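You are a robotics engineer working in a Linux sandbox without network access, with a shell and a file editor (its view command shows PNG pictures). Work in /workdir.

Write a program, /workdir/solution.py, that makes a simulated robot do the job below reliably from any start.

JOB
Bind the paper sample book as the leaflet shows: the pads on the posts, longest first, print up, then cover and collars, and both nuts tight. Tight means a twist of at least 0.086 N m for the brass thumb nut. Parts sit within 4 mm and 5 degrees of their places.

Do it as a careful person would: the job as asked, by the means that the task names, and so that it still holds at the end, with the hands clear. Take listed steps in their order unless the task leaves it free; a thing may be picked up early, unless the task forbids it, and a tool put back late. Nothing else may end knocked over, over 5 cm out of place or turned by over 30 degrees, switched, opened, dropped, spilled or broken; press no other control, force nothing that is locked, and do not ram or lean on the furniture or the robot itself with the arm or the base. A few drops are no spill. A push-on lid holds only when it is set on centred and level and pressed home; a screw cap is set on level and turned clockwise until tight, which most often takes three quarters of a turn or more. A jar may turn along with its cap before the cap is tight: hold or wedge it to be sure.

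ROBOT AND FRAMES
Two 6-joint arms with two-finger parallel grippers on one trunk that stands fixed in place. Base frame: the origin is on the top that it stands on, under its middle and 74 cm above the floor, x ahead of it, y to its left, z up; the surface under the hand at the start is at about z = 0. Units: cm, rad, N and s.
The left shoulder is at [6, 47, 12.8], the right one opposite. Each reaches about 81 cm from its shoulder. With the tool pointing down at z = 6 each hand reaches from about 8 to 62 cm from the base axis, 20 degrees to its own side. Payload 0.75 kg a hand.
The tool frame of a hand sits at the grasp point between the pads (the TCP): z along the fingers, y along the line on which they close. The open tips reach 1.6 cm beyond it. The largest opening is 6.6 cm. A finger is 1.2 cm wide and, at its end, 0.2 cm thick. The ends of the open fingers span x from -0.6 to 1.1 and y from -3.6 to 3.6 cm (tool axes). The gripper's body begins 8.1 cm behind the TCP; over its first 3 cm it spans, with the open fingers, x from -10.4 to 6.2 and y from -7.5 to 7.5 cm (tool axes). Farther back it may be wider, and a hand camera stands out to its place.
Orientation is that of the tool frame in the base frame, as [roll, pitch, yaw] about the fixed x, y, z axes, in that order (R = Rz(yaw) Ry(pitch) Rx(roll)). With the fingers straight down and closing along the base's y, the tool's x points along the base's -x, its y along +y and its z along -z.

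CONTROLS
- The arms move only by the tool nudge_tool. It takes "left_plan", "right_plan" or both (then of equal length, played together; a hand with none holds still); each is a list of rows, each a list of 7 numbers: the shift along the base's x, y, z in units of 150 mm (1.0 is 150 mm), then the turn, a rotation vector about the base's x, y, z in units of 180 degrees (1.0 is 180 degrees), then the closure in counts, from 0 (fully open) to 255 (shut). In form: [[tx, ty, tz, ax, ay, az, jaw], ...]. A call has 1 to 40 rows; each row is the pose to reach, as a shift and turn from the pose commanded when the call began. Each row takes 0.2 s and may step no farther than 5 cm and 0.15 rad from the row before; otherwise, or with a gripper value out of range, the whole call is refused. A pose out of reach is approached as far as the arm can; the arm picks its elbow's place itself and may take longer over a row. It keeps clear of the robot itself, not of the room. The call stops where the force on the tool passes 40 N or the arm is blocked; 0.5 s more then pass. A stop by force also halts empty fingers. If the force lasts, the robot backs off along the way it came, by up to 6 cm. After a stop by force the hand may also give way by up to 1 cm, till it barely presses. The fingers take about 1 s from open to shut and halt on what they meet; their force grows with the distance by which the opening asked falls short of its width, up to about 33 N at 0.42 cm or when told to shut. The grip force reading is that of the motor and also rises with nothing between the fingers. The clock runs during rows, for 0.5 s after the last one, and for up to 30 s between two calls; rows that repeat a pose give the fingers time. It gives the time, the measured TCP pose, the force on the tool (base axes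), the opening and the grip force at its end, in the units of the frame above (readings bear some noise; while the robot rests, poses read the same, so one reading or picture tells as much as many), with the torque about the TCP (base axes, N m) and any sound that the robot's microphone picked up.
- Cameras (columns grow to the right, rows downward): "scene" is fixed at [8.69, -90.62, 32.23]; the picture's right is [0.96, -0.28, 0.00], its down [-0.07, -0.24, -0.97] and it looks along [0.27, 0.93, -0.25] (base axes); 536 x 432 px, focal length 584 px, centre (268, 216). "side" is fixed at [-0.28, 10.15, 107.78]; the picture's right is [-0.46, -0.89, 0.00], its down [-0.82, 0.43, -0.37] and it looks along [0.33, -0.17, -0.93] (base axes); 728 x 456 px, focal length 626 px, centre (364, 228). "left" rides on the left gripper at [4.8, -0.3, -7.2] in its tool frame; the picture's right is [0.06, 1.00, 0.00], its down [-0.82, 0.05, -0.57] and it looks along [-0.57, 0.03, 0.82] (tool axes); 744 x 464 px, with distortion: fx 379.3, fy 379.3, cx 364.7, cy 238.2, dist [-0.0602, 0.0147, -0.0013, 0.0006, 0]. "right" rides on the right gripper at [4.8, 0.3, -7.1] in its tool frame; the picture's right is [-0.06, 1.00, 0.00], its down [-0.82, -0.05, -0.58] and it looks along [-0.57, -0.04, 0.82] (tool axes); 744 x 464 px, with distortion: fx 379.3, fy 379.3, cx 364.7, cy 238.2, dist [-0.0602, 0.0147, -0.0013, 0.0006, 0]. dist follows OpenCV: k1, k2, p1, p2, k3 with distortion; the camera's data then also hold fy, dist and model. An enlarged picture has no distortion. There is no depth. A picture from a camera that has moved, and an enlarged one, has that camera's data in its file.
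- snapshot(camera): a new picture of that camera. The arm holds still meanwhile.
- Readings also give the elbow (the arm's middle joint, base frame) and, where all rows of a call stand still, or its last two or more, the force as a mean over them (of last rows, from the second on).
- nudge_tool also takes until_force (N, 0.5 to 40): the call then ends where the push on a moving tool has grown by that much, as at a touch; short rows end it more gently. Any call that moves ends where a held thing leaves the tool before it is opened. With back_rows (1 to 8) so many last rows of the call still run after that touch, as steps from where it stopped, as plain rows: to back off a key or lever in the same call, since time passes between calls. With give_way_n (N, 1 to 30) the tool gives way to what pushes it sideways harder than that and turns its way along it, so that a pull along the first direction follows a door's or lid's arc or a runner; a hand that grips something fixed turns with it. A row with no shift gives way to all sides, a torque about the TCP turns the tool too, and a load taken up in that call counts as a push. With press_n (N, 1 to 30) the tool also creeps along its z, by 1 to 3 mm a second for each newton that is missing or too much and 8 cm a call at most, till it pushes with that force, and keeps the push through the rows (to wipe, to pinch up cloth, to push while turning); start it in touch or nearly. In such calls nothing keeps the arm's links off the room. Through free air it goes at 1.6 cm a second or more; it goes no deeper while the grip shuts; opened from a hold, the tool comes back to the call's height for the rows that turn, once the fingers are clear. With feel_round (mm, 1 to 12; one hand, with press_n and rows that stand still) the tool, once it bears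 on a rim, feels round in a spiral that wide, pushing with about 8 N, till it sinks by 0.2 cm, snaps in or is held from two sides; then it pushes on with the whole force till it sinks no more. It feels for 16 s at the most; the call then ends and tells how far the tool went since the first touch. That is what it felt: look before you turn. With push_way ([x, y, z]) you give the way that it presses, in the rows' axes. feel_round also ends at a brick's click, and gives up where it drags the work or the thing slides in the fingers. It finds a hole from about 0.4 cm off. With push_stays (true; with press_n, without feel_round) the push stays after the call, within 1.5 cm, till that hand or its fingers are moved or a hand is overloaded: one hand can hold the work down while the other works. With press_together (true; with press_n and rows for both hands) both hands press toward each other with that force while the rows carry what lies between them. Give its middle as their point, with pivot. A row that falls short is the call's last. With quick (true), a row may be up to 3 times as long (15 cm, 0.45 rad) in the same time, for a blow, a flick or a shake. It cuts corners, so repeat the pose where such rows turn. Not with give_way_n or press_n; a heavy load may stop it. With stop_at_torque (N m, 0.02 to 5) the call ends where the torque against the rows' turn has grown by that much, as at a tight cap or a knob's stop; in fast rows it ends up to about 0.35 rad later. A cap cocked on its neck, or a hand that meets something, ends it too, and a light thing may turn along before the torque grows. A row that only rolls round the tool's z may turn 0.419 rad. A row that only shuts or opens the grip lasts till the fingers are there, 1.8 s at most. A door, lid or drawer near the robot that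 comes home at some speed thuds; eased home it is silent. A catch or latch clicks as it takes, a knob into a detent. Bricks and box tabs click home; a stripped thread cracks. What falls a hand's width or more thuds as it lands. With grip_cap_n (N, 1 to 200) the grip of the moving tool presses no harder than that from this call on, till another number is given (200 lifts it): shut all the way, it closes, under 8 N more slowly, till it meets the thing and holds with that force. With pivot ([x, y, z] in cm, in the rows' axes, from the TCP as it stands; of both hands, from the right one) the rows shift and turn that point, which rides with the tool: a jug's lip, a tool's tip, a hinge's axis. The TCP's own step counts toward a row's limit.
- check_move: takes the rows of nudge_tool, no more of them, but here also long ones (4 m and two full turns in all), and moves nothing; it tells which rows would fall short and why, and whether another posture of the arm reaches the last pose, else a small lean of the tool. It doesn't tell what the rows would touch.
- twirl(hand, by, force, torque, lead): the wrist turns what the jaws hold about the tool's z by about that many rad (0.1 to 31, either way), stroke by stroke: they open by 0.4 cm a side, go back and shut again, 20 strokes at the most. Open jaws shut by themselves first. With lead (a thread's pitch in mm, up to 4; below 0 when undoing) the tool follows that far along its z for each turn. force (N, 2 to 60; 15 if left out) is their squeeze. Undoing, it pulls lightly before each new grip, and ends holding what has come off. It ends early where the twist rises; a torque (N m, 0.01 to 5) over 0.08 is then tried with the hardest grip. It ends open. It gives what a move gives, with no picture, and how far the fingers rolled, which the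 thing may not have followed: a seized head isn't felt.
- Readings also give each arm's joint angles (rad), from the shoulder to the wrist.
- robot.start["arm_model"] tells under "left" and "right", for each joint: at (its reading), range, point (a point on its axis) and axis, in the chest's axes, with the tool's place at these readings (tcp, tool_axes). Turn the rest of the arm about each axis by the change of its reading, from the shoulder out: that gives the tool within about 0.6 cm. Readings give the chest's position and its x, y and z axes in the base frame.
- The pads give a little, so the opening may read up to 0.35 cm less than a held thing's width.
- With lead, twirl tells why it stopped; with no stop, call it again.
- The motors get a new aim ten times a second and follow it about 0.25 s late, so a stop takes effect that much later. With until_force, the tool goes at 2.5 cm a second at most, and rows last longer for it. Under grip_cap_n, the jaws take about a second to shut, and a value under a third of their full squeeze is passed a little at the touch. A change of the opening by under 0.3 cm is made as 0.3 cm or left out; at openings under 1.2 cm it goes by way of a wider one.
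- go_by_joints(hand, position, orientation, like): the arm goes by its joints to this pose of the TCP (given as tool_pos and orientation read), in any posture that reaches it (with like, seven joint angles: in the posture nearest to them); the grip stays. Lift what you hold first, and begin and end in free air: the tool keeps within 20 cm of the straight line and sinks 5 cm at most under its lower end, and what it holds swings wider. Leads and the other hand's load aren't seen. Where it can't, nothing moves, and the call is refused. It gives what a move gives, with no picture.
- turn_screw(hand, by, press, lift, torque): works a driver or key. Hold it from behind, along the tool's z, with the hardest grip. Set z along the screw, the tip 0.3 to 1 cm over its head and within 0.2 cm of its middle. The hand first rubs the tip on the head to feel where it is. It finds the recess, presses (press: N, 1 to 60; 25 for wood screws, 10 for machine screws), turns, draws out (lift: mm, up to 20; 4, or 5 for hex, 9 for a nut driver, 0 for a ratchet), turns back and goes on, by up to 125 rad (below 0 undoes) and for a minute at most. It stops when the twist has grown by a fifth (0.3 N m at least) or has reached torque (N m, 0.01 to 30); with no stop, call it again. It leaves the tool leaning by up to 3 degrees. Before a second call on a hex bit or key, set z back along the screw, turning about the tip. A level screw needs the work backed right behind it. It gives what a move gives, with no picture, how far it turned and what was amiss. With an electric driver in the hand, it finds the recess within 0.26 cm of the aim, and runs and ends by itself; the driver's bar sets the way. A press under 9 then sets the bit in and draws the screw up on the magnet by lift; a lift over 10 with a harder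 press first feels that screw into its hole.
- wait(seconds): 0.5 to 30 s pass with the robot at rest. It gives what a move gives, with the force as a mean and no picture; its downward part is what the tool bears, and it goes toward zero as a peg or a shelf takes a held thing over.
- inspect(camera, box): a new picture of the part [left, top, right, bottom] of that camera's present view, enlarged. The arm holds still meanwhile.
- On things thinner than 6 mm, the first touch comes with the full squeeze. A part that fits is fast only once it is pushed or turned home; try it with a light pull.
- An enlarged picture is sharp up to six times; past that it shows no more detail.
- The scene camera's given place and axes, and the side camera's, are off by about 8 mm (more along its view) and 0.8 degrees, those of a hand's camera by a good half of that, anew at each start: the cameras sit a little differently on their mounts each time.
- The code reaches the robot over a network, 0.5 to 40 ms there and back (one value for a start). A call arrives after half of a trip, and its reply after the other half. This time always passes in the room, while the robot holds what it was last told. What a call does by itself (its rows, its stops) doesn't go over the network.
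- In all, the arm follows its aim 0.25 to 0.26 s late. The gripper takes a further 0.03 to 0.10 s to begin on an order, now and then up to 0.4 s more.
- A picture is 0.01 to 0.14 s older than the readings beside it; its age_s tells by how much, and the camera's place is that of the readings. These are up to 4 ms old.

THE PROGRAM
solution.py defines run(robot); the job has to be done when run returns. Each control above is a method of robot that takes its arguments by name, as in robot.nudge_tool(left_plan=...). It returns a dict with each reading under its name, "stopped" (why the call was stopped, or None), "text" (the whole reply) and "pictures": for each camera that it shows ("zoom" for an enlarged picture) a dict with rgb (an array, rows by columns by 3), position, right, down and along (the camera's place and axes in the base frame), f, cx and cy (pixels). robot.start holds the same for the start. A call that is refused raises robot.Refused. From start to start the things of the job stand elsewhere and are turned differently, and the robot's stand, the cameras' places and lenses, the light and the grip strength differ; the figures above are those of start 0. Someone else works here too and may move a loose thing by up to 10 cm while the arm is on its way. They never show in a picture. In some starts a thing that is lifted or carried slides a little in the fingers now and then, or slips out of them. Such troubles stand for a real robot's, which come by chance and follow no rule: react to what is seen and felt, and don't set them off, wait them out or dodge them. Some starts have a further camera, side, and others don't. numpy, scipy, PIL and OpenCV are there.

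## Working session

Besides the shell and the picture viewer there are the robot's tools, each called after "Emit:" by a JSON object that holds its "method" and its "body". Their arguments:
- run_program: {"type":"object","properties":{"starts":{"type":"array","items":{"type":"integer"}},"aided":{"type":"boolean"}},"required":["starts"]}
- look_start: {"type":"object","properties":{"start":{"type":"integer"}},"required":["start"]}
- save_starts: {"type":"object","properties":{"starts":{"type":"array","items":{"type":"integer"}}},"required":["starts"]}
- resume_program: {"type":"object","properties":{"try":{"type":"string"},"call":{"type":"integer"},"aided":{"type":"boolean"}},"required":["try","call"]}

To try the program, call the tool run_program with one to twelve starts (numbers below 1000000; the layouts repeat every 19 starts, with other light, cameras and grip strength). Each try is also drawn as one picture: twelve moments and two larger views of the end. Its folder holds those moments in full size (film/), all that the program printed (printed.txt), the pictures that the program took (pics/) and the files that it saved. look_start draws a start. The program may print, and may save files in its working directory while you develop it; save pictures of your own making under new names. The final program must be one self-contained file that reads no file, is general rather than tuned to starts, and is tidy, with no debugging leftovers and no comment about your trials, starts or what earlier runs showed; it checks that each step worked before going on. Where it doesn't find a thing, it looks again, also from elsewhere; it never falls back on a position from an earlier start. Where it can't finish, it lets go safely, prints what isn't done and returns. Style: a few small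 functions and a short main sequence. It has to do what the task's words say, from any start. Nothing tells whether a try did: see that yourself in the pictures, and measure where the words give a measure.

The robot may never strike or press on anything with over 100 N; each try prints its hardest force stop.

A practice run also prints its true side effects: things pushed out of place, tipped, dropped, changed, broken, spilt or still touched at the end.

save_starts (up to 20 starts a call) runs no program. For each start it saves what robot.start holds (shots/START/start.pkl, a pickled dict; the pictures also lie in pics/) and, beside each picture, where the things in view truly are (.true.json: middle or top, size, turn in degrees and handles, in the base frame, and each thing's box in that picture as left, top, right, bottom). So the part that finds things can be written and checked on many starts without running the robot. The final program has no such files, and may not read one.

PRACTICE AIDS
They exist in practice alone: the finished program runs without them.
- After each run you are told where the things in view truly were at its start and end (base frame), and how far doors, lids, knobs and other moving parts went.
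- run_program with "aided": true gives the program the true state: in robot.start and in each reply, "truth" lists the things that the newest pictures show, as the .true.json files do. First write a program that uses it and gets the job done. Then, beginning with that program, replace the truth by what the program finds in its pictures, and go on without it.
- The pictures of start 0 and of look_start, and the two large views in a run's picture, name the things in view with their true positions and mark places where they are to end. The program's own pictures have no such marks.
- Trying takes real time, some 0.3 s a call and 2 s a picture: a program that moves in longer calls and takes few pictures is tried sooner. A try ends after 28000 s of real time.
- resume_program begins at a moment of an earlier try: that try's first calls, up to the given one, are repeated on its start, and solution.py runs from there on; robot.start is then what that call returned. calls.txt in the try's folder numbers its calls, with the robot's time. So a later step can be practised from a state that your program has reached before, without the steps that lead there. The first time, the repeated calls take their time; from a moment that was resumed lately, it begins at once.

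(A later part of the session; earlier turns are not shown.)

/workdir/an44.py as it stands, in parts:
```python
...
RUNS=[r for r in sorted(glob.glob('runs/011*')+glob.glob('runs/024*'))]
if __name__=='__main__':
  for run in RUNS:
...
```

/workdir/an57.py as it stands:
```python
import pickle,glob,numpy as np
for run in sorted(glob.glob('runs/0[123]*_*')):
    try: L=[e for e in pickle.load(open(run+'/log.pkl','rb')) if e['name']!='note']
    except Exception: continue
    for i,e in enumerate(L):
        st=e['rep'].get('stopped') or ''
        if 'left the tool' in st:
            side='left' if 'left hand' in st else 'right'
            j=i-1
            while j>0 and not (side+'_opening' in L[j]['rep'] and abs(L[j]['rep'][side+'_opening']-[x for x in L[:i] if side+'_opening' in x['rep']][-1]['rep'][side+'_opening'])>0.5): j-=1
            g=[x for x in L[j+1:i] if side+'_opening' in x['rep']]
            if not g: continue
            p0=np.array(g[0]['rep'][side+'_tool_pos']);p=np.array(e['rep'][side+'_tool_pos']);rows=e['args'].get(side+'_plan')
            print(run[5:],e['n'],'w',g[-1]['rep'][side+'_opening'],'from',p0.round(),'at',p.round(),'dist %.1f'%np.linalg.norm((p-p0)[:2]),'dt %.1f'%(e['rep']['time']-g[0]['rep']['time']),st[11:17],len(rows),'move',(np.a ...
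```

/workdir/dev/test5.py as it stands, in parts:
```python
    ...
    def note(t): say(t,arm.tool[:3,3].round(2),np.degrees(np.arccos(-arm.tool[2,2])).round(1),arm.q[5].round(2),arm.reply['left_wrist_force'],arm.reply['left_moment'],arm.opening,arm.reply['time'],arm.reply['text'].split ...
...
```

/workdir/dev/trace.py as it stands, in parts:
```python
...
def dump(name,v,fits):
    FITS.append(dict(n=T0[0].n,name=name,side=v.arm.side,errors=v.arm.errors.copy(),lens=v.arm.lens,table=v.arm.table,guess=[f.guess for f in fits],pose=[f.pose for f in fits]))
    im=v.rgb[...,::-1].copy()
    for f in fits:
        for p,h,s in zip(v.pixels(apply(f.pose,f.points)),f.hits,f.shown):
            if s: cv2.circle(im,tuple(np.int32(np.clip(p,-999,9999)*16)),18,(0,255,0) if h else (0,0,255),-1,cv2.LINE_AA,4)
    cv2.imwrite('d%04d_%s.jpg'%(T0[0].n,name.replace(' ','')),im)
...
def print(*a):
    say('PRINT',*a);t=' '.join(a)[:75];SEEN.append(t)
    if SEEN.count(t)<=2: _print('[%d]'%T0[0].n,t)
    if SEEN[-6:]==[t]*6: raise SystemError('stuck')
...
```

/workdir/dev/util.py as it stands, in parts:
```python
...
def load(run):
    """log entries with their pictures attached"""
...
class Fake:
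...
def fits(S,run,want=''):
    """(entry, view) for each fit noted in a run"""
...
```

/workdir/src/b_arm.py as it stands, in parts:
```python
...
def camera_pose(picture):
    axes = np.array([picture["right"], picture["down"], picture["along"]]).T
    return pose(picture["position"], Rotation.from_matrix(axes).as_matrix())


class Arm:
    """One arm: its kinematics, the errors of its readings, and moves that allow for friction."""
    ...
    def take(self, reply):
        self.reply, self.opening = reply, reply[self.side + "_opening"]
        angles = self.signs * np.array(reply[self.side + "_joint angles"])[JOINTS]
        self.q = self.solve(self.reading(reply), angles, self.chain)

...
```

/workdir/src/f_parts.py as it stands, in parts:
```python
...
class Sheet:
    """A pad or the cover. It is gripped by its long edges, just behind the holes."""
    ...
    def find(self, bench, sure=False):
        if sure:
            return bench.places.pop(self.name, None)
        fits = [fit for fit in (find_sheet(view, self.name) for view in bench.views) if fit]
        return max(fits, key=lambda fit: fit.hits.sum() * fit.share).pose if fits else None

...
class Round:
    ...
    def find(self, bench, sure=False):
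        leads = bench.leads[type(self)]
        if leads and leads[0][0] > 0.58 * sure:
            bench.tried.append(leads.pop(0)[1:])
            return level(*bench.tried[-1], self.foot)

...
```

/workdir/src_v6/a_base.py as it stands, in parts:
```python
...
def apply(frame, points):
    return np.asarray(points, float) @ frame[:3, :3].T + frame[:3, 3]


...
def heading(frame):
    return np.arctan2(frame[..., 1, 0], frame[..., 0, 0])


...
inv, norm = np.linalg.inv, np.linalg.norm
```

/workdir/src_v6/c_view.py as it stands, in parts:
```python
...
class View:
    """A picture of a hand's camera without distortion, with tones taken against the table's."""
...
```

```bash
cd /workdir; for s in 133 134 143 151; do echo == $s; grep -E "PRINT|DRAG|STATE|PLAN FAIL" runs/036_start$s/trace.txt | cut -c1-150; ls runs/036_start$s | grep -v "^d0" | tr '\n' ' '; echo; done; python an57.py 2>/dev/null | tail -30
```

```text
== 133
[45] PRINT black pad: stopped in row 6 (right hand): the held thing left the tool; the commanded pose is now the measured one
[47] STATE 47
[263] PRINT orange pad: DROP at [34.  -1.2 10.5]
[263] STATE 263
[295] PRINT orange pad: it is nowhere to be seen
[295] STATE 295
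[325] PRINT orange pad: it is nowhere to be seen
[325] STATE 325
[355] PRINT orange pad: it is nowhere to be seen
[355] STATE 355
[385] PRINT orange pad: it is nowhere to be seen
[385] STATE 385
[415] PRINT orange pad: it is nowhere to be seen
[415] STATE 415
[445] PRINT orange pad: it is nowhere to be seen
calls.txt film film.png fits.pkl log.pkl moves.npy pics printed.txt solution.py state_0047.pkl state_0263.pkl state_0295.pkl state_0325.pkl state_0355.pkl state_0385.pkl state_0415.pkl trace.txt 
== 134
[201] PRINT green pad: DROP at [37.7 21.3  9.2]
[201] STATE 201
[342] PRINT orange pad: DROP at [24.8  0.2 10.7]
[342] STATE 342
[388] PRINT orange pad: DROP at [28.6  3.5 13.3]
[388] STATE 388
[435] PRINT orange pad: DROP at [29.   3.8 13. ]
[435] STATE 435
[482] PRINT orange pad: DROP at [33.8  6.9 11.6]
[482] STATE 482
[549] PRINT orange pad: DROP at [33.2 10.2 11.5]
[549] STATE 549
[620] PRINT red pad: it is not where it was seen
[620] STATE 620
[652] PRINT red pad: it is nowhere to be seen
[652] STATE 652
[682] PRINT red pad: it is nowhere to be seen
[682] STATE 682
[712] PRINT red pad: it is nowhere to be seen
[712] STATE 712
[742] PRINT red pad: it is nowhere to be seen
[742] STATE 742
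[772] PRINT red pad: it is nowhere to be seen
[772] STATE 772
[802] PRINT red pad: it is nowhere to be seen
calls.txt film film.png fits.pkl log.pkl moves.npy pics printed.txt solution.py state_0201.pkl state_0342.pkl state_0388.pkl state_0435.pkl state_0482.pkl state_0549.pkl state_0620.pkl state_0652.pkl state_0682.pkl state_0712.pkl state_0742.pkl state_0772.pkl trace.txt 
== 143
[114] PRINT blue pad: DROP at [33.8 -0.1 10. ]
[114] STATE 114
[156] PRINT blue pad: stopped in row 1 (right hand): the force on the tool passed its limit at 40 N (the readings are from after the stop); the comman
[158] STATE 158
[199] PRINT blue pad: the fingers missed it
[201] STATE 201
[244] PRINT blue pad: the fingers missed it
[246] STATE 246
[288] PRINT blue pad: the fingers missed it
[290] STATE 290
[370] PRINT teal pad: DROP at [36.6 -6.6 10.7]
[370] STATE 370
[402] PRINT teal pad: it is nowhere to be seen
[402] STATE 402
[432] PRINT teal pad: it is nowhere to be seen
[432] STATE 432
[462] PLAN FAIL teal pad [36.5 -9.6  1.2]
[470] DRAG stopped in row 5 (right hand): the force on the tool passed its limit at 45 N (the readings are from after the stop); the commanded pose is
[470] PRINT teal pad: stopped in row 5 (right hand): the force on the tool passed its limit at 45 N (the readings are from after the stop); the comman
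[472] STATE 472
[504] PRINT teal pad: it is nowhere to be seen
[504] STATE 504
[534] PRINT teal pad: it is nowhere to be seen
[534] STATE 534
[564] PLAN FAIL teal pad [ 38.9 -10.1   1.7]
[572] DRAG None
[604] PRINT teal pad: it is nowhere to be seen
[604] STATE 604
[634] PRINT teal pad: it is nowhere to be seen
[634] STATE 634
[664] PLAN FAIL teal pad [ 39.4 -10.1   1.7]
[672] DRAG None
[704] PRINT teal pad: it is nowhere to be seen
[704] STATE 704
[734] PLAN FAIL teal pad [ 27.8 -10.   -2.2]
[739] DRAG stopped in row 5 (right hand): the force on the tool passed its limit at 60 N (the readings are from after the stop); the commanded pose is
[739] PRINT teal pad: stopped in row 5 (right hand): the force on the tool passed its limit at 60 N (the readings are from after the stop); the comman
[773] PLAN FAIL teal pad [ 36.  -11.2   2.6]
[781] DRAG None
[813] PLAN FAIL teal pad [ 36.2 -11.1   1.7]
[821] DRAG None
[862] PRINT teal pad: the fingers missed it
[905] PRINT teal pad: the fingers missed it
[948] PRINT teal pad: the fingers missed it
[991] PRINT teal pad: the fingers missed it
[995] PRINT Not done: teal pad, green pad, yellow pad, orange pad, red pad, pink pad, cover, collar, collar, nut, nut
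calls.txt film film.png fits.pkl log.pkl moves.npy pics printed.txt solution.py state_0114.pkl state_0158.pkl state_0201.pkl state_0246.pkl state_0290.pkl state_0370.pkl state_0402.pkl state_0432.pkl state_0472.pkl state_0504.pkl state_0534.pkl state_0604.pkl state_0634.pkl state_0704.pkl trace.txt 
== 151
[83] PRINT purple pad: DROP at [29.2 20.9  6. ]
[83] STATE 83
[129] PRINT purple pad: DROP at [20.1  7.2  7.6]
[129] STATE 129
[205] PRINT blue pad: DROP at [18.   0.1  7.7]
[205] STATE 205
[280] PRINT teal pad: DROP at [ 36.9 -13.6  10.1]
[280] STATE 280
[312] PLAN FAIL teal pad [ 36.9 -16.3   1.2]
[323] DRAG None
[364] PRINT teal pad: the fingers missed it
[366] STATE 366
[476] PRINT green pad: DROP at [33.2 -9.8 10.1]
[476] STATE 476
[521] PRINT green pad: DROP at [34.2 -9.9 10.2]
[521] STATE 521
[553] PLAN FAIL green pad [ 34.  -12.5   1.4]
[553] DRAG no hand can get at it
[553] PRINT green pad: no hand can get at it
[553] STATE 553
[583] PLAN FAIL green pad [ 34.1 -12.7   1.7]
[583] DRAG no hand can get at it
[583] PRINT green pad: no hand can get at it
[583] STATE 583
[650] PRINT green pad: it is not at its place
[650] STATE 650
[731] PRINT green pad: it is not at its place
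[731] STATE 731
[765] PRINT green pad: it is not where it was seen
[765] STATE 765
[1079] STATE 1079
[1111] STATE 1111
[1152] PRINT nut: it is not where it was seen
[1523] PRINT The book is bound.
calls.txt d1002_pinkpad_held.jpg d1006_pinkpad_held.jpg d1006_post_posts.jpg d1016_pinkpad_held.jpg d1023_pinkpad_fit.jpg d1027_cover_fit.jpg d1029_cover_fit.jpg d1041_cover_held.jpg d1056_cover_fit.jpg d1058_cover_fit.jpg d1064_cover_held.jpg d1068_cover_held.jpg d1068_post_posts.jpg d1074_cover_held.jpg d1079_cover_fit.jpg d1082_collar_examine0.jpg d1085_collar_fit.jpg d1087_collar_fit.jpg d1093_collar_held.jpg d1096_collar_held.jpg d1096_post_posts.jpg d1106_collar_held.jpg d1111_collar_fit.jpg d1114_collar_examine0.jpg d1120_collar_fit.jpg d1122_collar_fit.jpg d1127_collar_held.jpg d1130_collar_held.jpg d1130_post_posts.jpg d1139_collar_held.jpg d1144_collar_fit.jpg d1147_nut_examine0.jpg d1150_nut_fit.jpg d1152_nut_fit.jpg d1156_nut_examine0.jpg d1159_nut_fit.jpg d1161_nut_fit.jpg d1167_nut_held.jpg d1179_nut_examine0.jpg d1184_nut_fit.jpg d1186_nut_fit.jpg d1192_nut_held.jpg d1195_nut_held.jpg d1195_post_posts.jpg d1205_nut_held.jpg d1210_nut_fit.jpg d1221_nut_fit.jpg d1239_nut_fit.jpg d1244_nut_fit.jpg d1255_nut_fit.jpg d1286_nut_fit.jpg d1291_nut_fit.jpg d1303_nut_fit.jpg d1315_nut_fit.jpg d1361_nut_examine0.jpg d1364_nut_fit.jpg d1366_nut_fit.jpg d1372_nut_held.jpg d1382_nut_examine0.jpg d1385_nut_fit.jpg d1387_nut_fit.jpg d1393_nut_held.jpg d1396_nut_held.jpg d1396_post_posts.jpg d1411_nut_held.jpg d1416_nut_fit.jpg d1428_nut_fit.jpg d1433_nut_fit.jpg d1438_nut_fit.jpg d1443_nut_fit.jpg d1448_nut_fit.jpg d1453_nut_fit.jpg d1465_nut_fit.jpg d1485_nut_fit.jpg d1497_nut_fit.jpg d1509_nut_fit.jpg film film.png fits.pkl log.pkl moves.npy pics printed.txt solution.py state_0083.pkl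 state_0129.pkl state_0205.pkl state_0280.pkl state_0366.pkl state_0476.pkl state_0521.pkl state_0553.pkl state_0583.pkl state_0650.pkl state_0731.pkl state_0765.pkl state_1079.pkl state_1111.pkl trace.txt 
015_start40 135 w 1.3 from [20. 24.  2.] at [39. 10. 10.] dist 23.0 dt 21.4 row 4  7 move [-0.  0.  0.]
024_start57 286 w 5.47 from [48. 23.  3.] at [48. 23.  7.] dist 0.1 dt 2.3 row 5  5 move [0. 0. 5.]
024_start65 470 w 5.49 from [17.  2.  1.] at [30. -7. 11.] dist 15.4 dt 5.3 row 7  10 move [ 18. -12.  -0.]
025_start68 43 w 5.5 from [ 34. -31.   3.] at [ 27. -16.   6.] dist 16.0 dt 4.4 row 8  16 move [-14.  28.  -2.]
027_start90 104 w 5.48 from [34. 22.  3.] at [34. 22.  7.] dist 0.3 dt 2.5 row 6  6 move [ 0. -0.  5.]
027_start90 564 w 1.26 from [41. -1. 10.] at [41. -2. 10.] dist 0.7 dt 1.7 row 5  39 move [ 0. -0.  0.]
027_start90 604 w 0.89 from [40. -1. 10.] at [41. -1. 10.] dist 0.4 dt 15.7 row 1  1 move [-0.  0.  0.]
027_start95 235 w 5.51 from [30. 18.  3.] at [31. 18.  7.] dist 0.2 dt 2.3 row 6  6 move [ 0. -0.  5.]
027_start95 464 w 1.28 from [41. -2. 11.] at [41. -2. 11.] dist 0.1 dt 1.5 row 4  39 move [-0. -0. -0.]
029_start90 43 w 5.51 from [ 34. -41.   3.] at [ 34. -41.   7.] dist 0.1 dt 2.5 row 6  6 move [0. 0. 5.]
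029_start91 145 w 5.48 from [27. 28.  3.] at [26. 28.  7.] dist 0.2 dt 2.5 row 6  6 move [ 0. -0.  5.]
029_start95 667 w 0.83 from [41. -2. 10.] at [41. -2. 10.] dist 0.5 dt 13.9 row 1  1 move [ 0. -0. -0.]
029_start95 811 w 0.66 from [41. -2. 10.] at [41. -2. 10.] dist 0.4 dt 5.3 row 1  1 move [ 0. -0. -0.]
029_start95 881 w 0.77 from [41. -2. 10.] at [41. -2. 10.] dist 0.4 dt 10.5 row 1  1 move [ 0. -0. -0.]
029_start95 1000 w 0.0 from [41. -2. 10.] at [41. -3. 10.] dist 0.1 dt 0.9 row 1  1 move [ 0. -0. -0.]
029_start95 1043 w 0.61 from [41. -2. 10.] at [41. -3. 10.] dist 0.5 dt 5.2 row 1  1 move [ 0. -0. -0.]
029_start95 1079 w 0.0 from [41. -2. 10.] at [41. -2. 11.] dist 0.4 dt 0.9 row 1  1 move [ 0. -0. -0.]
029_start95 1159 w 0.05 from [41. -3. 10.] at [41. -3. 10.] dist 0.1 dt 0.8 row 1  1 move [ 0. -0. -0.]
029_start95 1195 w 1.43 from [41. -2. 11.] at [42. -2. 10.] dist 1.1 dt 2.8 row 6  39 move [-0. -0. -0.]
029_start95 1231 w 1.28 from [41. -2. 10.] at [41. -2. 10.] dist 0.9 dt 19.3 row 1  1 move [ 0. -0. -0.]
032_start105 226 w 5.5 from [ 33. -39.   3.] at [ 33. -26.   9.] dist 12.2 dt 5.6 row 7  16 move [ 1. 34.  3.]
032_start114 189 w 5.5 from [ 34. -11.   3.] at [ 34. -11.   7.] dist 0.1 dt 2.1 row 6  6 move [0. 0. 5.]
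032_start114 265 w 5.47 from [ 34. -28.   3.] at [ 34. -23.   8.] dist 5.0 dt 5.0 row 4  14 move [-1. 28.  2.]
033_start116 124 w 5.49 from [38. 36.  3.] at [35. 18. 10.] dist 18.2 dt 4.7 row 9  13 move [ -4. -26.   3.]
033_start116 318 w 5.49 from [ 31. -25.   3.] at [ 25. -14.   6.] dist 12.2 dt 4.3 row 7  12 move [-11.  21.  -2.]
033_start117 132 w 5.51 from [41. 51.  3.] at [38. 28.  9.] dist 23.1 dt 5.1 row 11 19 move [ -7. -42.   3.]
033_start128 69 w 5.49 from [30. 39.  3.] at [31. 26.  8.] dist 12.5 dt 4.4 row 7  19 move [  4. -39.   4.]
036_start133 44 w 5.49 from [ 39. -37.   3.] at [ 39. -37.   7.] dist 0.1 dt 2.3 row 6  6 move [0. 0. 5.]
036_start137 85 w 5.48 from [31. 32.  3.] at [31. 32.  7.] dist 0.0 dt 2.2 row 6  6 move [ 0. -0.  5.]
036_start137 321 w 5.48 from [ 35. -23.   3.] at [ 35. -23.   7.] dist 0.2 dt 3.7 row 4  4 move [-0. -0.  1.]
```

```bash
cd /workdir; cat an46.py; python an46.py 036_start133 264 295 4 480
```

```text
from dev.util import *
L,P=load(sys.argv[1]);a,b=int(sys.argv[2]),int(sys.argv[3])
P=[e for e in P if a<=e['n']<=b]
montage([cv2.imread(e['file']) for e in P],int(sys.argv[4]) if len(sys.argv)>4 else 4,w=int(sys.argv[5]) if len(sys.argv)>5 else 420,labels=[e['n'] for e in P])Traceback (most recent call last):
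  File "/workdir/an46.py", line 2, in <module>
    L,P=load(sys.argv[1]);a,b=int(sys.argv[2]),int(sys.argv[3])
        ~~~~^^^^^^^^^^^^^
  File "/workdir/dev/util.py", line 7, in load
    L=pickle.load(open(run+'/log.pkl','rb'))
                  ~~~~^^^^^^^^^^^^^^^^^^^^^
FileNotFoundError: [Errno 2] No such file or directory: '036_start133/log.pkl'
```

View /workdir/v.png

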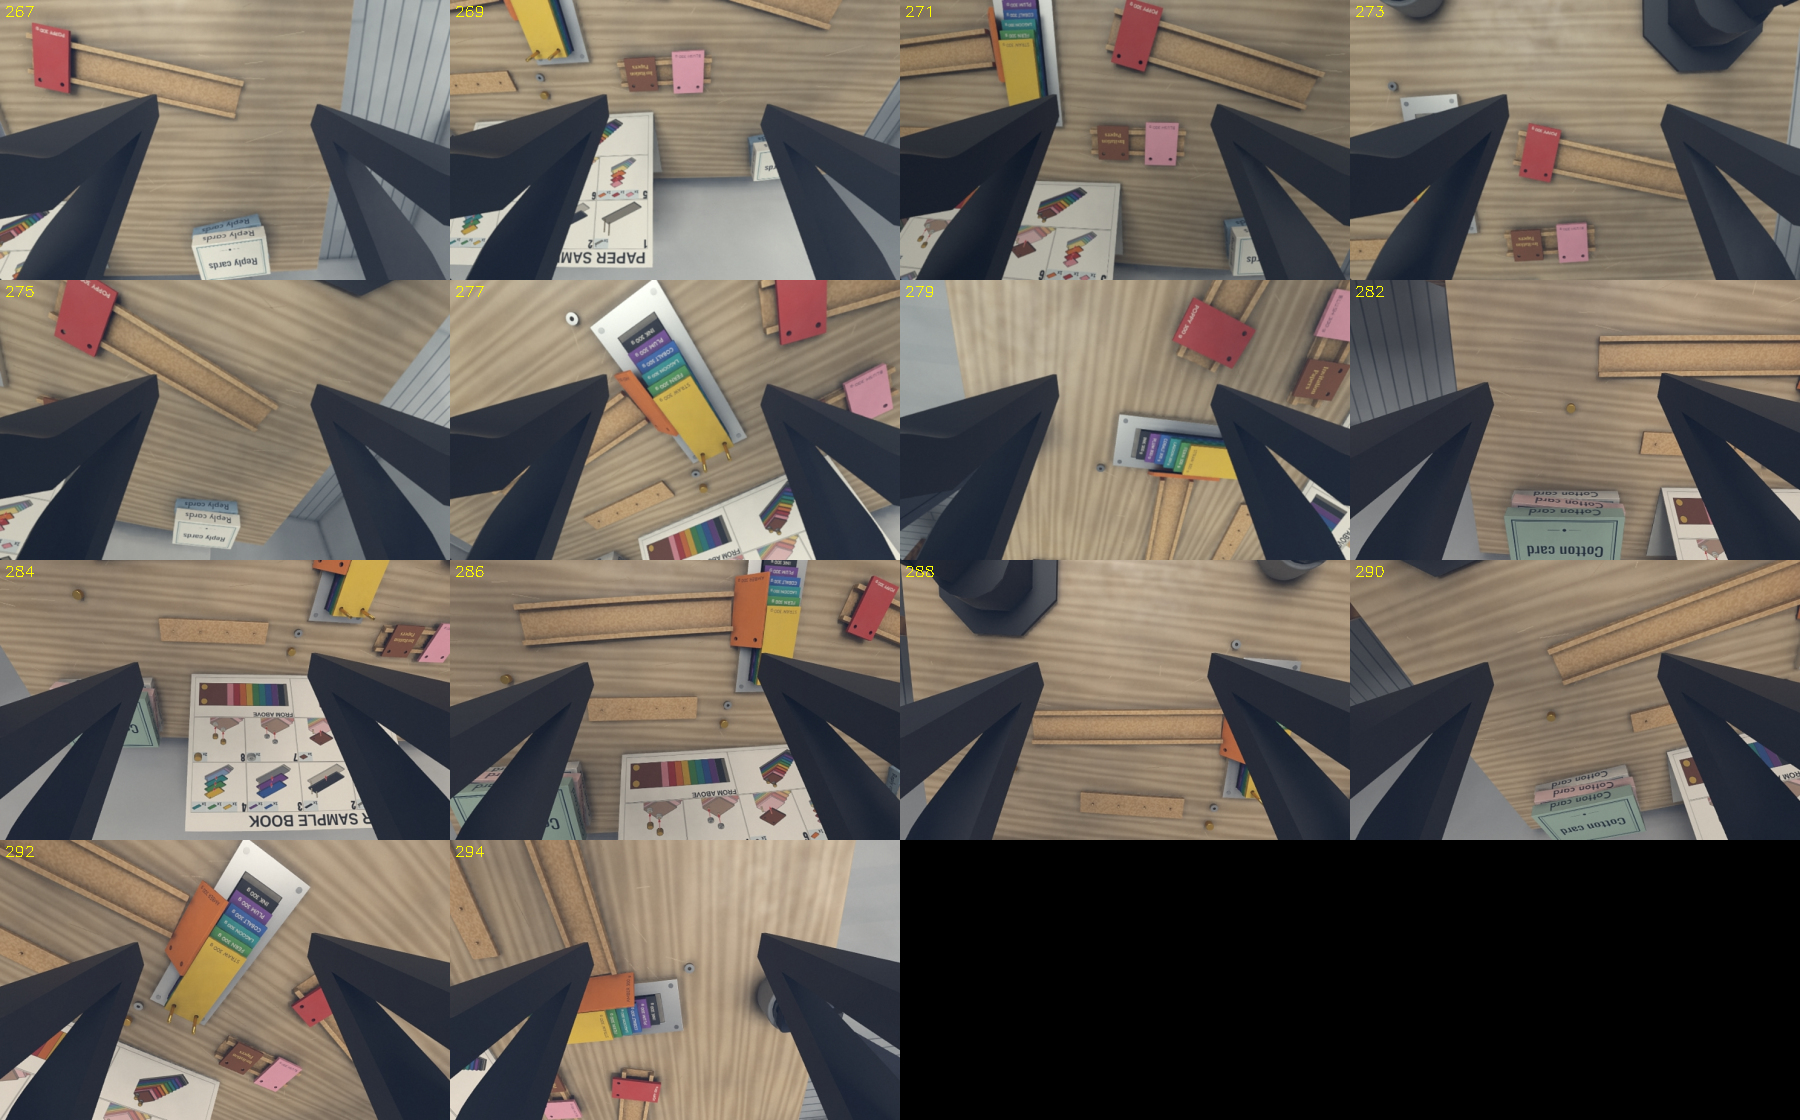

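```bash
cd /workdir; cat dev/util.py; cat dev/sub.py; sed -n 1,15p ed3.py; python -c "
import cv2,pickle;print(cv2.__version__)
L=pickle.load(open('runs/036_start133/log.pkl','rb'))
r=L[0]['rep'];print(r['arm_model']['left']['range'])
e=[e for e in L if e['n']==292 and e['name']!='note'][0]
for t in e['rep']['truth']: print(t)
"; ls -t an*.py | head -12; nproc
```

```text
import numpy as np, pickle, cv2, glob, json, os, sys
sys.path.insert(0,'/workdir')
np.set_printoptions(precision=3,suppress=True,linewidth=200)
from mont import montage
def load(run):
    """log entries with their pictures attached"""
    L=pickle.load(open(run+'/log.pkl','rb'))
    files=sorted((f for f in glob.glob(run+'/pics/*.png') if not os.path.basename(f).startswith('000')),key=lambda f:int(os.path.basename(f).split('_')[0]))
    total=sum(len(e['rep'].get('pictures',{})) for e in L[1:]); files=files[max(len(files)-total,0):]
    k=0; last=L[0]['rep']; out=[]; note={}
    for e in L[1:]:
        if e['name']=='note' and e['tag']=='pic': note=e['args']
        if 'left_tool_pos' in e['rep']: last=e['rep']
        for c,p in e['rep'].get('pictures',{}).items():
            if k>=len(files): break
            assert c in files[k],(c,files[k])
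            out.append(dict(n=e['n'],cam=e['args'].get('camera'),kind=c,file=files[k],meta=p,read=last,note=note)); k+=1
    return L,out
def pic(e):
    p=dict(e['meta']); p['rgb']=cv2.imread(e['file'])[:,:,::-1].copy(); return p
class Fake:
    def __init__(s,L,run=None):
        s.start=dict(L[0]['rep'])
        if run:
            s.start['pictures']={c:dict(p,rgb=cv2.imread(f'{run}/pics/000_{c}.png')[:,:,::-1].copy()) for c,p in s.start['pictures'].items()}
def lib(*names):
    import types
    m=types.ModuleType('S'); src=''.join(open(f).read() for f in sorted(glob.glob('/workdir/src/*.py')) if not names or os.path.basename(f)[0] in names)
    open('/tmp/lib_src.py','w').write(src)
    exec(compile(src,'/tmp/lib_src.py','exec'),m.__dict__); return m
def views(S,run,side,kinds=None):
    L,P=load(run); a=S.Arm(Fake(L),side); out=[]
    for e in P:
        if e['cam']!=side or (kinds and e['note'].get('what') not in kinds): continue
        a.take(e['read']); v=S.View(a,pic(e)); v.e=e; v.note=e['note']; out.append(v)
    sv=[v for v in out if v.note.get('what')=='survey']
    if sv: a.table=np.median(np.concatenate([S.tones(v.rgb[5:150:3,::3]).reshape(-1,3) for v in sv]),0)
    return L,a,out
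def draw(S,v,fits,k=1,mask=True):
    im=cv2.resize(v.rgb[...,::-1],None,fx=k,fy=k,interpolation=cv2.INTER_CUBIC)
    if mask:
        c,_=cv2.findContours(cv2.resize(v.hidden,None,fx=k,fy=k),cv2.RETR_LIST,cv2.CHAIN_APPROX_NONE);cv2.drawContours(im,c,-1,(255,0,0),1)
    for f in fits:
        for p,h,s in zip(v.pixels(S.apply(f.pose,f.points)),f.hits,f.shown):
            if s: cv2.circle(im,tuple(np.int32(((p+.5)*k-.5)*16)),20,(0,255,0) if h else (0,0,255),-1,cv2.LINE_AA,4)
    return im
def calibrated(S,run,kinds=None):
    CAL=pickle.load(open('/workdir/cal.pkl','rb'));arms=[];VV=[]
    for side,(e,l) in zip(('left','right'),CAL[run][0]):
        L,a,V=views(S,run,side,kinds);a.errors,a.lens=e.copy(),l;a.errors[:6]*=a.signs;arms.append(a);VV+=V
    for v in VV:v.place()
    return L,arms,VV,CAL[run][1]
def surveyed(S,run,kinds=None):
    """arms and views of a run that noted its calibration"""
    L,P=load(run);note=[e for e in L if e.get('tag')=='cal'][0]['args'];F=Fake(L,run)
    arms=[S.Arm(F,s) for s in ('left','right')]
    for a,(e,l) in zip(arms,note['cal']):
        a.errors,a.lens=e.copy(),l
        if int(os.path.basename(run)[:3])<=23: a.errors[:6]*=a.signs
    V=[]
    for e in P:
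        if kinds and e['note'].get('what') not in kinds: continue
        a=arms[e['cam']=='right'];a.take(e['read']);v=S.View(a,pic(e));v.e=e;v.note=e['note'];V.append(v)
    for a in arms: a.table=np.median(np.concatenate([S.tones(v.rgb[5:150:3,::3]).reshape(-1,3) for v in V if v.note.get('what')=='survey' and v.arm is a]),0)
    return L,arms,V,note['places']
def fits(S,run,want=''):
    """(entry, view) for each fit noted in a run"""
    L,P=load(run);F=Fake(L);P={e['n']:e for e in P};out=[];arms={}
    F=Fake(pickle.load(open(sorted(glob.glob("/workdir/runs/*_"+run.split("_")[-1]+"/log.pkl"))[0],"rb")))
    for e in pickle.load(open(run+'/fits.pkl','rb')):
        if want not in e['name'] or e['n'] not in P: continue
        a=S.Arm(F,e['side']);a.errors,a.lens,a.table=e['errors']*np.r_[a.signs if int(os.path.basename(run)[:3])<=23 else np.ones(6),np.ones(5)],e['lens'],e['table'];a.take(P[e['n']]['read'])
        out.append((e,S.View(a,pic(P[e['n']]))))
    return out
def sub(f,a,b):
    s=open(f).read(); assert s.count(a)==1,(f,a,s.count(a)); open(f,'w').write(s.replace(a,b))
import sys;sys.path.insert(0,'dev')
from sub import sub
def between(f,a,b,new):
    s=open(f).read();i=s.index(a);j=s.index(b,i);open(f,'w').write(s[:i]+new+s[j:])
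B='src/b_arm.py'
sub(B,"""        self.take(start)
        self.command = self.q
""","""        self.take(start)
        self.command, self.went, self.anchored = self.q, np.zeros(6), False
""")
between(B,"    def anchor(self):","    def chain(self, q):",'''    def anchor(self):
        """Command the present posture outright, so that the later steps start from a known pose."""
        self.command, self.went = self.q + self.lead(self.q, AT_EASE), np.zeros(6)
        tool = self.chain(self.command)[0]
        angles = Rotation.from_matrix(tool[:3, :3]).as_euler("xyz")
4.12.0
[[-3.05433, 3.05433], [-1.81514, 1.22173], [0.0, 0.0], [0.03491, 3.10669], [-3.05433, 3.05433], [-1.8326, 2.19911], [-3.05433, 3.05433]]
{'name': 'black sample pad', 'centre': [31.6, 0.0, 1.3], 'size': [5.6, 20.0, 0.6], 'yaw': -90.0, 'tilt': 0, 'foot_top_z': [1.0, 1.6]}
{'name': 'purple sample pad', 'centre': [32.4, 0.0, 1.9], 'size': [5.6, 18.5, 0.6], 'yaw': -90.0, 'tilt': 0, 'foot_top_z': [1.6, 2.2]}
{'name': 'blue sample pad', 'centre': [33.2, 0.2, 2.5], 'size': [5.6, 17.0, 0.6], 'yaw': -91.0, 'tilt': 0, 'foot_top_z': [2.2, 2.8]}
{'name': 'teal sample pad', 'centre': [33.9, 0.1, 3.1], 'size': [5.6, 15.5, 0.6], 'yaw': -91.0, 'tilt': 0, 'foot_top_z': [2.8, 3.4]}
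{'name': 'green sample pad', 'centre': [34.7, 0.0, 3.7], 'size': [5.6, 14.0, 0.6], 'yaw': -90.0, 'tilt': 0, 'foot_top_z': [3.4, 4.0]}
{'name': 'yellow sample pad', 'centre': [35.4, 0.0, 4.3], 'size': [5.6, 12.5, 0.6], 'yaw': -90.0, 'tilt': 0, 'foot_top_z': [4.0, 4.6]}
{'name': 'orange sample pad', 'centre': [30.0, -4.8, 2.4], 'size': [5.6, 11.0, 0.6], 'yaw': -89.0, 'tilt': 53, 'foot_top_z': [0.0, 4.8]}
{'name': 'red sample pad', 'centre': [28.8, 18.3, 1.7], 'size': [5.6, 9.5, 0.6], 'yaw': -106.0, 'tilt': 0, 'foot_top_z': [1.4, 2.0]}
{'name': 'pink sample pad', 'centre': [46.6, 23.0, 1.7], 'size': [5.6, 8.0, 0.6], 'yaw': -90.0, 'tilt': 0, 'foot_top_z': [1.4, 2.0]}
{'name': 'leather cover', 'centre': [46.7, 14.4, 1.7], 'size': [5.6, 6.5, 0.5], 'yaw': -90.0, 'tilt': 0, 'foot_top_z': [1.4, 1.9]}
{'name': 'steel collar', 'centre': [46.6, -6.0, 0.3], 'size': [1.5, 1.5, 0.6], 'yaw': -32.0, 'tilt': 0, 'foot_top_z': [0.0, 0.6]}
{'name': 'steel collar', 'centre': [15.8, -6.3, 0.3], 'size': [1.5, 1.5, 0.6], 'yaw': -169.0, 'tilt': 0, 'foot_top_z': [0.0, 0.6]}
{'name': 'brass thumb nut', 'centre': [50.4, -6.5, 0.6], 'size': [1.5, 1.5, 1.2], 'yaw': -52.0, 'tilt': 0, 'foot_top_z': [0.0, 1.2]}
{'name': 'brass thumb nut', 'centre': [41.0, -45.2, 0.6], 'size': [1.5, 1.5, 1.2], 'yaw': -133.0, 'tilt': 0, 'foot_top_z': [0.0, 1.2]}
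{'name': 'back board', 'centre': [31.3, 0.0, 4.4], 'size': [5.6, 20.8, 7.9], 'yaw': -90.0, 'tilt': 0, 'foot_top_z': [0.4, 8.3]}
{'name': 'ribbed rest', 'centre': [32.3, 30.7, 0.7], 'size': [34.4, 6.2, 1.4], 'yaw': -106.0, 'tilt': 0, 'foot_top_z': [0.0, 1.4]}
an57.py
an56.py
an55.py
an54.py
an53.py
an52.py
an51.py
an50.py
an42.py
an44.py
an47.py
an46.py
2
```

```bash
cd /workdir; cat > an58.py <<'EOF'
"""collect re-look rounds with truth for the wanted pad"""
from dev.util import *
import re
S=lib();out=[]
for run in sorted(glob.glob('runs/036_*')):
    L,P=load(run);note=[e for e in L if e.get('tag')=='cal'][0]['args']
    tr=open(run+'/trace.txt').read().split('\n')
    names=[(int(m.group(1)),m.group(2)) for l in tr for m in [re.match(r'\[(\d+)\] PRINT ([a-z ]+):',l)] if m]
    snaps=[e for e in P if e['kind']!='zoom' and e['note'].get('what')=='work']
    i=0
    while i+14<=len(snaps):
        g=snaps[i:i+14]
        if g[-1]['n']-g[0]['n']<=31 and [e['cam'] for e in g]==['left']*7+['right']*7 and all(e['meta']['position'][2]>24 for e in g):
            prev=[nm for n,nm in names if n<=g[0]['n']]
            if prev and prev[-1] in S.SHEETS:
                key=prev[-1].replace(' pad',' sample pad').replace('cover','leather cover')
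                ts=[t for e in L if g[0]['n']<=e['n']<=g[-1]['n'] for t in e['rep'].get('truth',[]) if t['name']==key]
                if ts: out.append((run,prev[-1],[e['n'] for e in g],ts[-1]));print(run,prev[-1],g[0]['n'],ts[-1]['centre'],ts[-1]['yaw'],ts[-1]['tilt'])
            i+=14
        else: i+=1
pickle.dump(out,open('fallen.pkl','wb'))
EOF
python an58.py
```

```text
runs/036_start133 black pad 51 [32.5, -37.0, 1.7] -86.0 0
runs/036_start133 orange pad 267 [30.0, -4.8, 2.4] -89.0 53
runs/036_start133 orange pad 297 [30.0, -4.8, 2.4] -89.0 53
runs/036_start133 orange pad 327 [30.0, -4.8, 2.4] -89.0 53
runs/036_start133 orange pad 357 [30.0, -4.8, 2.4] -89.0 53
runs/036_start133 orange pad 387 [30.0, -4.8, 2.4] -89.0 53
runs/036_start133 orange pad 417 [30.0, -4.8, 2.4] -89.0 53
runs/036_start134 green pad 205 [31.5, 24.1, 2.3] -91.0 0
runs/036_start134 orange pad 346 [17.0, -4.6, 1.2] -62.0 8
runs/036_start134 orange pad 392 [21.3, -0.6, 1.7] -70.0 0
runs/036_start134 orange pad 439 [21.8, 0.2, 1.7] -73.0 0
runs/036_start134 orange pad 486 [25.9, 3.8, 1.6] -89.0 3
runs/036_start134 orange pad 552 [24.1, 11.4, 3.5] -103.0 21
runs/036_start134 red pad 624 [35.4, 10.2, 3.7] -91.0 0
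runs/036_start134 red pad 654 [35.4, 10.2, 3.7] -91.0 0
runs/036_start134 red pad 684 [35.4, 10.2, 3.7] -91.0 0
runs/036_start134 red pad 714 [35.4, 10.2, 3.7] -91.0 0
runs/036_start134 red pad 744 [35.4, 10.2, 3.7] -91.0 0
runs/036_start134 red pad 774 [35.4, 10.2, 3.7] -91.0 0
runs/036_start137 purple pad 92 [24.8, 30.9, 1.7] -80.0 0
runs/036_start137 yellow pad 328 [32.4, -23.1, 1.7] -93.0 0
runs/036_start137 yellow pad 375 [31.5, -12.7, 4.3] -90.0 0
runs/036_start137 red pad 481 [30.1, -2.5, 0.9] -88.0 11
runs/036_start137 pink pad 585 [18.5, 4.6, 0.3] -92.0 0
runs/036_start138 black pad 51 [36.6, -12.5, 0.3] -10.0 0
runs/036_start138 purple pad 139 [28.5, 49.4, 1.7] -91.0 0
runs/036_start138 purple pad 184 [28.6, 18.8, 0.3] -87.0 0
runs/036_start138 teal pad 304 [24.1, -11.2, 1.7] -81.0 0
runs/036_start138 teal pad 349 [37.2, -7.4, 0.3] -7.0 0
runs/036_start138 green pad 433 [30.3, 19.7, 1.1] -93.0 16
runs/036_start143 blue pad 118 [26.7, 3.0, 0.3] -90.0 0
runs/036_start143 blue pad 162 [26.7, 3.0, 0.3] -90.0 0
runs/036_start143 blue pad 205 [26.7, 3.0, 0.3] -90.0 0
runs/036_start143 blue pad 250 [26.8, 3.2, 0.3] -89.0 0
runs/036_start143 blue pad 294 [26.6, 4.4, 0.3] -85.0 0
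runs/036_start143 teal pad 374 [30.0, -9.5, 1.9] -90.0 37
runs/036_start143 teal pad 404 [30.0, -9.5, 1.9] -90.0 37
runs/036_start143 teal pad 434 [30.0, -9.5, 1.9] -90.0 37
runs/036_start143 teal pad 476 [32.7, -9.6, 1.8] -91.0 34
runs/036_start143 teal pad 506 [32.7, -9.6, 1.8] -91.0 34
runs/036_start143 teal pad 536 [32.7, -9.6, 1.8] -91.0 34
runs/036_start143 teal pad 576 [33.1, -9.6, 1.8] -91.0 34
runs/036_start143 teal pad 606 [33.1, -9.6, 1.8] -91.0 34
runs/036_start143 teal pad 636 [33.1, -9.6, 1.8] -91.0 34
runs/036_start143 teal pad 676 [33.3, -10.0, 1.7] -91.0 31
runs/036_start143 teal pad 706 [33.3, -10.0, 1.7] -91.0 31
runs/036_start143 teal pad 745 [29.8, -10.3, 1.3] -92.0 18
runs/036_start143 teal pad 785 [29.8, -10.3, 1.3] -92.0 18
runs/036_start143 teal pad 825 [33.6, -12.8, 0.3] -90.0 0
runs/036_start143 teal pad 868 [33.6, -12.8, 0.3] -90.0 0
runs/036_start143 teal pad 911 [33.6, -12.8, 0.3] -90.0 0
runs/036_start143 teal pad 954 [33.6, -12.8, 0.3] -90.0 0
runs/036_start145 black pad 52 [24.3, -26.7, 1.7] -102.0 0
runs/036_start145 black pad 98 [16.0, -14.6, 1.4] -44.0 6
runs/036_start145 black pad 142 [14.6, -13.1, 1.0] -33.0 7
runs/036_start145 purple pad 219 [31.2, 31.7, 2.3] -98.0 0
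runs/036_start145 blue pad 299 [29.1, 28.9, 2.1] -105.0 8
runs/036_start145 blue pad 345 [28.9, 19.5, 1.4] -102.0 24
runs/036_start145 orange pad 534 [8.5, 0.5, 0.3] -93.0 0
runs/036_start145 orange pad 583 [8.9, 0.6, 0.3] -93.0 0
runs/036_start147 purple pad 83 [26.6, 5.5, 1.8] -87.0 2
runs/036_start147 teal pad 199 [29.2, -11.8, 2.3] -93.0 0
runs/036_start147 orange pad 338 [29.2, -23.6, 1.7] -95.0 0
runs/036_start151 purple pad 87 [20.4, 23.0, 2.3] -79.0 0
runs/036_start151 purple pad 133 [15.2, 6.8, 2.3] -57.0 0
runs/036_start151 blue pad 209 [13.4, -1.5, 1.7] -56.0 12
runs/036_start151 teal pad 284 [30.5, -16.0, 1.1] -89.0 16
runs/036_start151 teal pad 327 [29.3, -18.5, 0.3] -90.0 0
runs/036_start151 teal pad 370 [29.4, -19.2, 0.3] -92.0 0
runs/036_start151 green pad 480 [25.5, -11.0, 3.5] -77.0 17
runs/036_start151 green pad 525 [26.9, -10.6, 3.7] -81.0 0
runs/036_start151 green pad 555 [26.9, -10.6, 3.7] -81.0 0
runs/036_start151 green pad 585 [26.9, -10.6, 3.7] -81.0 0
runs/036_start151 green pad 653 [37.1, -9.8, 4.2] -91.0 2
runs/036_start151 green pad 734 [37.1, -10.1, 4.2] -89.0 2
runs/036_start151 green pad 769 [37.1, -10.1, 4.2] -89.0 2
```

```bash
cd /workdir; cat > an59.py <<'EOF'
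"""test Sheet.find on fallen pads"""
from dev.util import *
import time,types
S=lib();sets=pickle.load(open('fallen.pkl','rb'));cache={};verbose=len(sys.argv)>1
def prep(run):
    if run not in cache:
        L,P=load(run);note=[e for e in L if e.get('tag')=='cal'][0]['args'];F=Fake(L,run)
        arms=[S.Arm(F,s) for s in ('left','right')]
        for a,(e,l) in zip(arms,note['cal']): a.errors,a.lens=e.copy(),l
        for e in pickle.load(open(run+'/fits.pkl','rb')): arms[e['side']=='right'].table=e['table']
        cache.clear();cache[run]=arms,{e['n']:e for e in P},note['places']
    return cache[run]
def viewsof(run,ns):
    arms,P,_=prep(run);V=[]
    for n in ns:
        e=P[n];a=arms[e['cam']=='right'];a.take(e['read']);v=S.View(a,pic(e));v.n=n;V.append(v)
    return V
if __name__=='__main__':
  bad=0
  for run,name,ns,t in sets:
    if name=='red pad' and '134' in run: continue
    if verbose and '%s:%d'%(run[-3:],ns[0]) not in sys.argv: continue
    V=viewsof(run,ns);part=S.Sheet(name,[]);t0=time.time()
    p=part.find(types.SimpleNamespace(views=V))
    if p is None: print(run[-3:],ns[0],name,t['centre'],t['tilt'],'NONE');bad+=1;continue
    c=S.apply(p,(S.HOLE_END-part.length/2,0,-part.foot/2));err=c-t['centre'];tilt=np.degrees(np.arccos(p[2,2]))
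    b=np.linalg.norm(err)>1.0 or abs(tilt-t['tilt'])>8;bad+=b
    if b or verbose: print(run[-3:],ns[0],name,t['centre'],t['tilt'],'err',err.round(1),'tilt %.0f yaw %.0f/%.0f'%(tilt,np.degrees(S.heading(p))-90,t['yaw']),'%.1fs'%(time.time()-t0))
  print('bad',bad,'of',len(sets))
EOF
time python an59.py
```

```text
133 267 orange pad [30.0, -4.8, 2.4] 53 NONE
133 297 orange pad [30.0, -4.8, 2.4] 53 NONE
133 327 orange pad [30.0, -4.8, 2.4] 53 NONE
133 357 orange pad [30.0, -4.8, 2.4] 53 NONE
133 387 orange pad [30.0, -4.8, 2.4] 53 NONE
133 417 orange pad [30.0, -4.8, 2.4] 53 NONE
134 552 orange pad [24.1, 11.4, 3.5] 21 err [0.1 0.3 1.6] tilt 2 yaw -103/-103 0.2s
143 374 teal pad [30.0, -9.5, 1.9] 37 NONE
143 404 teal pad [30.0, -9.5, 1.9] 37 NONE
143 434 teal pad [30.0, -9.5, 1.9] 37 err [-0.1  0.1 -1.1] tilt 1 yaw -92/-90 0.2s
143 476 teal pad [32.7, -9.6, 1.8] 34 NONE
143 506 teal pad [32.7, -9.6, 1.8] 34 NONE
143 536 teal pad [32.7, -9.6, 1.8] 34 err [-0.3 -0.2 -0.4] tilt 1 yaw -92/-91 0.2s
143 576 teal pad [33.1, -9.6, 1.8] 34 NONE
143 606 teal pad [33.1, -9.6, 1.8] 34 NONE
143 636 teal pad [33.1, -9.6, 1.8] 34 err [-0.2 -0.2 -0.4] tilt 1 yaw -92/-91 0.2s
143 676 teal pad [33.3, -10.0, 1.7] 31 NONE
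143 706 teal pad [33.3, -10.0, 1.7] 31 err [ 1.1 -0.3 -4.4] tilt 1 yaw 88/-91 0.2s
143 745 teal pad [29.8, -10.3, 1.3] 18 err [-0.3 -0.5  0.9] tilt 1 yaw -94/-92 0.3s
143 785 teal pad [29.8, -10.3, 1.3] 18 err [-0.1 -0.4 -0.6] tilt 10 yaw -93/-92 0.2s
147 199 teal pad [29.2, -11.8, 2.3] 0 err [ 0.9 -1.8 -1.8] tilt 3 yaw -95/-93 0.3s
151 284 teal pad [30.5, -16.0, 1.1] 16 err [-0.2 -0.3  0. ] tilt 4 yaw -90/-89 0.2s
151 525 green pad [26.9, -10.6, 3.7] 0 err [ 1.3 -2.7 -2.5] tilt 4 yaw -82/-81 0.3s
151 555 green pad [26.9, -10.6, 3.7] 0 err [ 1.4 -2.8 -2.2] tilt 3 yaw -83/-81 0.2s
151 653 green pad [37.1, -9.8, 4.2] 2 err [ 1.2 -0.9 -1. ] tilt 4 yaw -94/-91 0.3s
151 734 green pad [37.1, -10.1, 4.2] 2 err [ 1.9 -2.4 -1.8] tilt 3 yaw -91/-89 0.2s
bad 26 of 76
real	0m34.240s
user	0m34.751s
sys	0m1.995s
```

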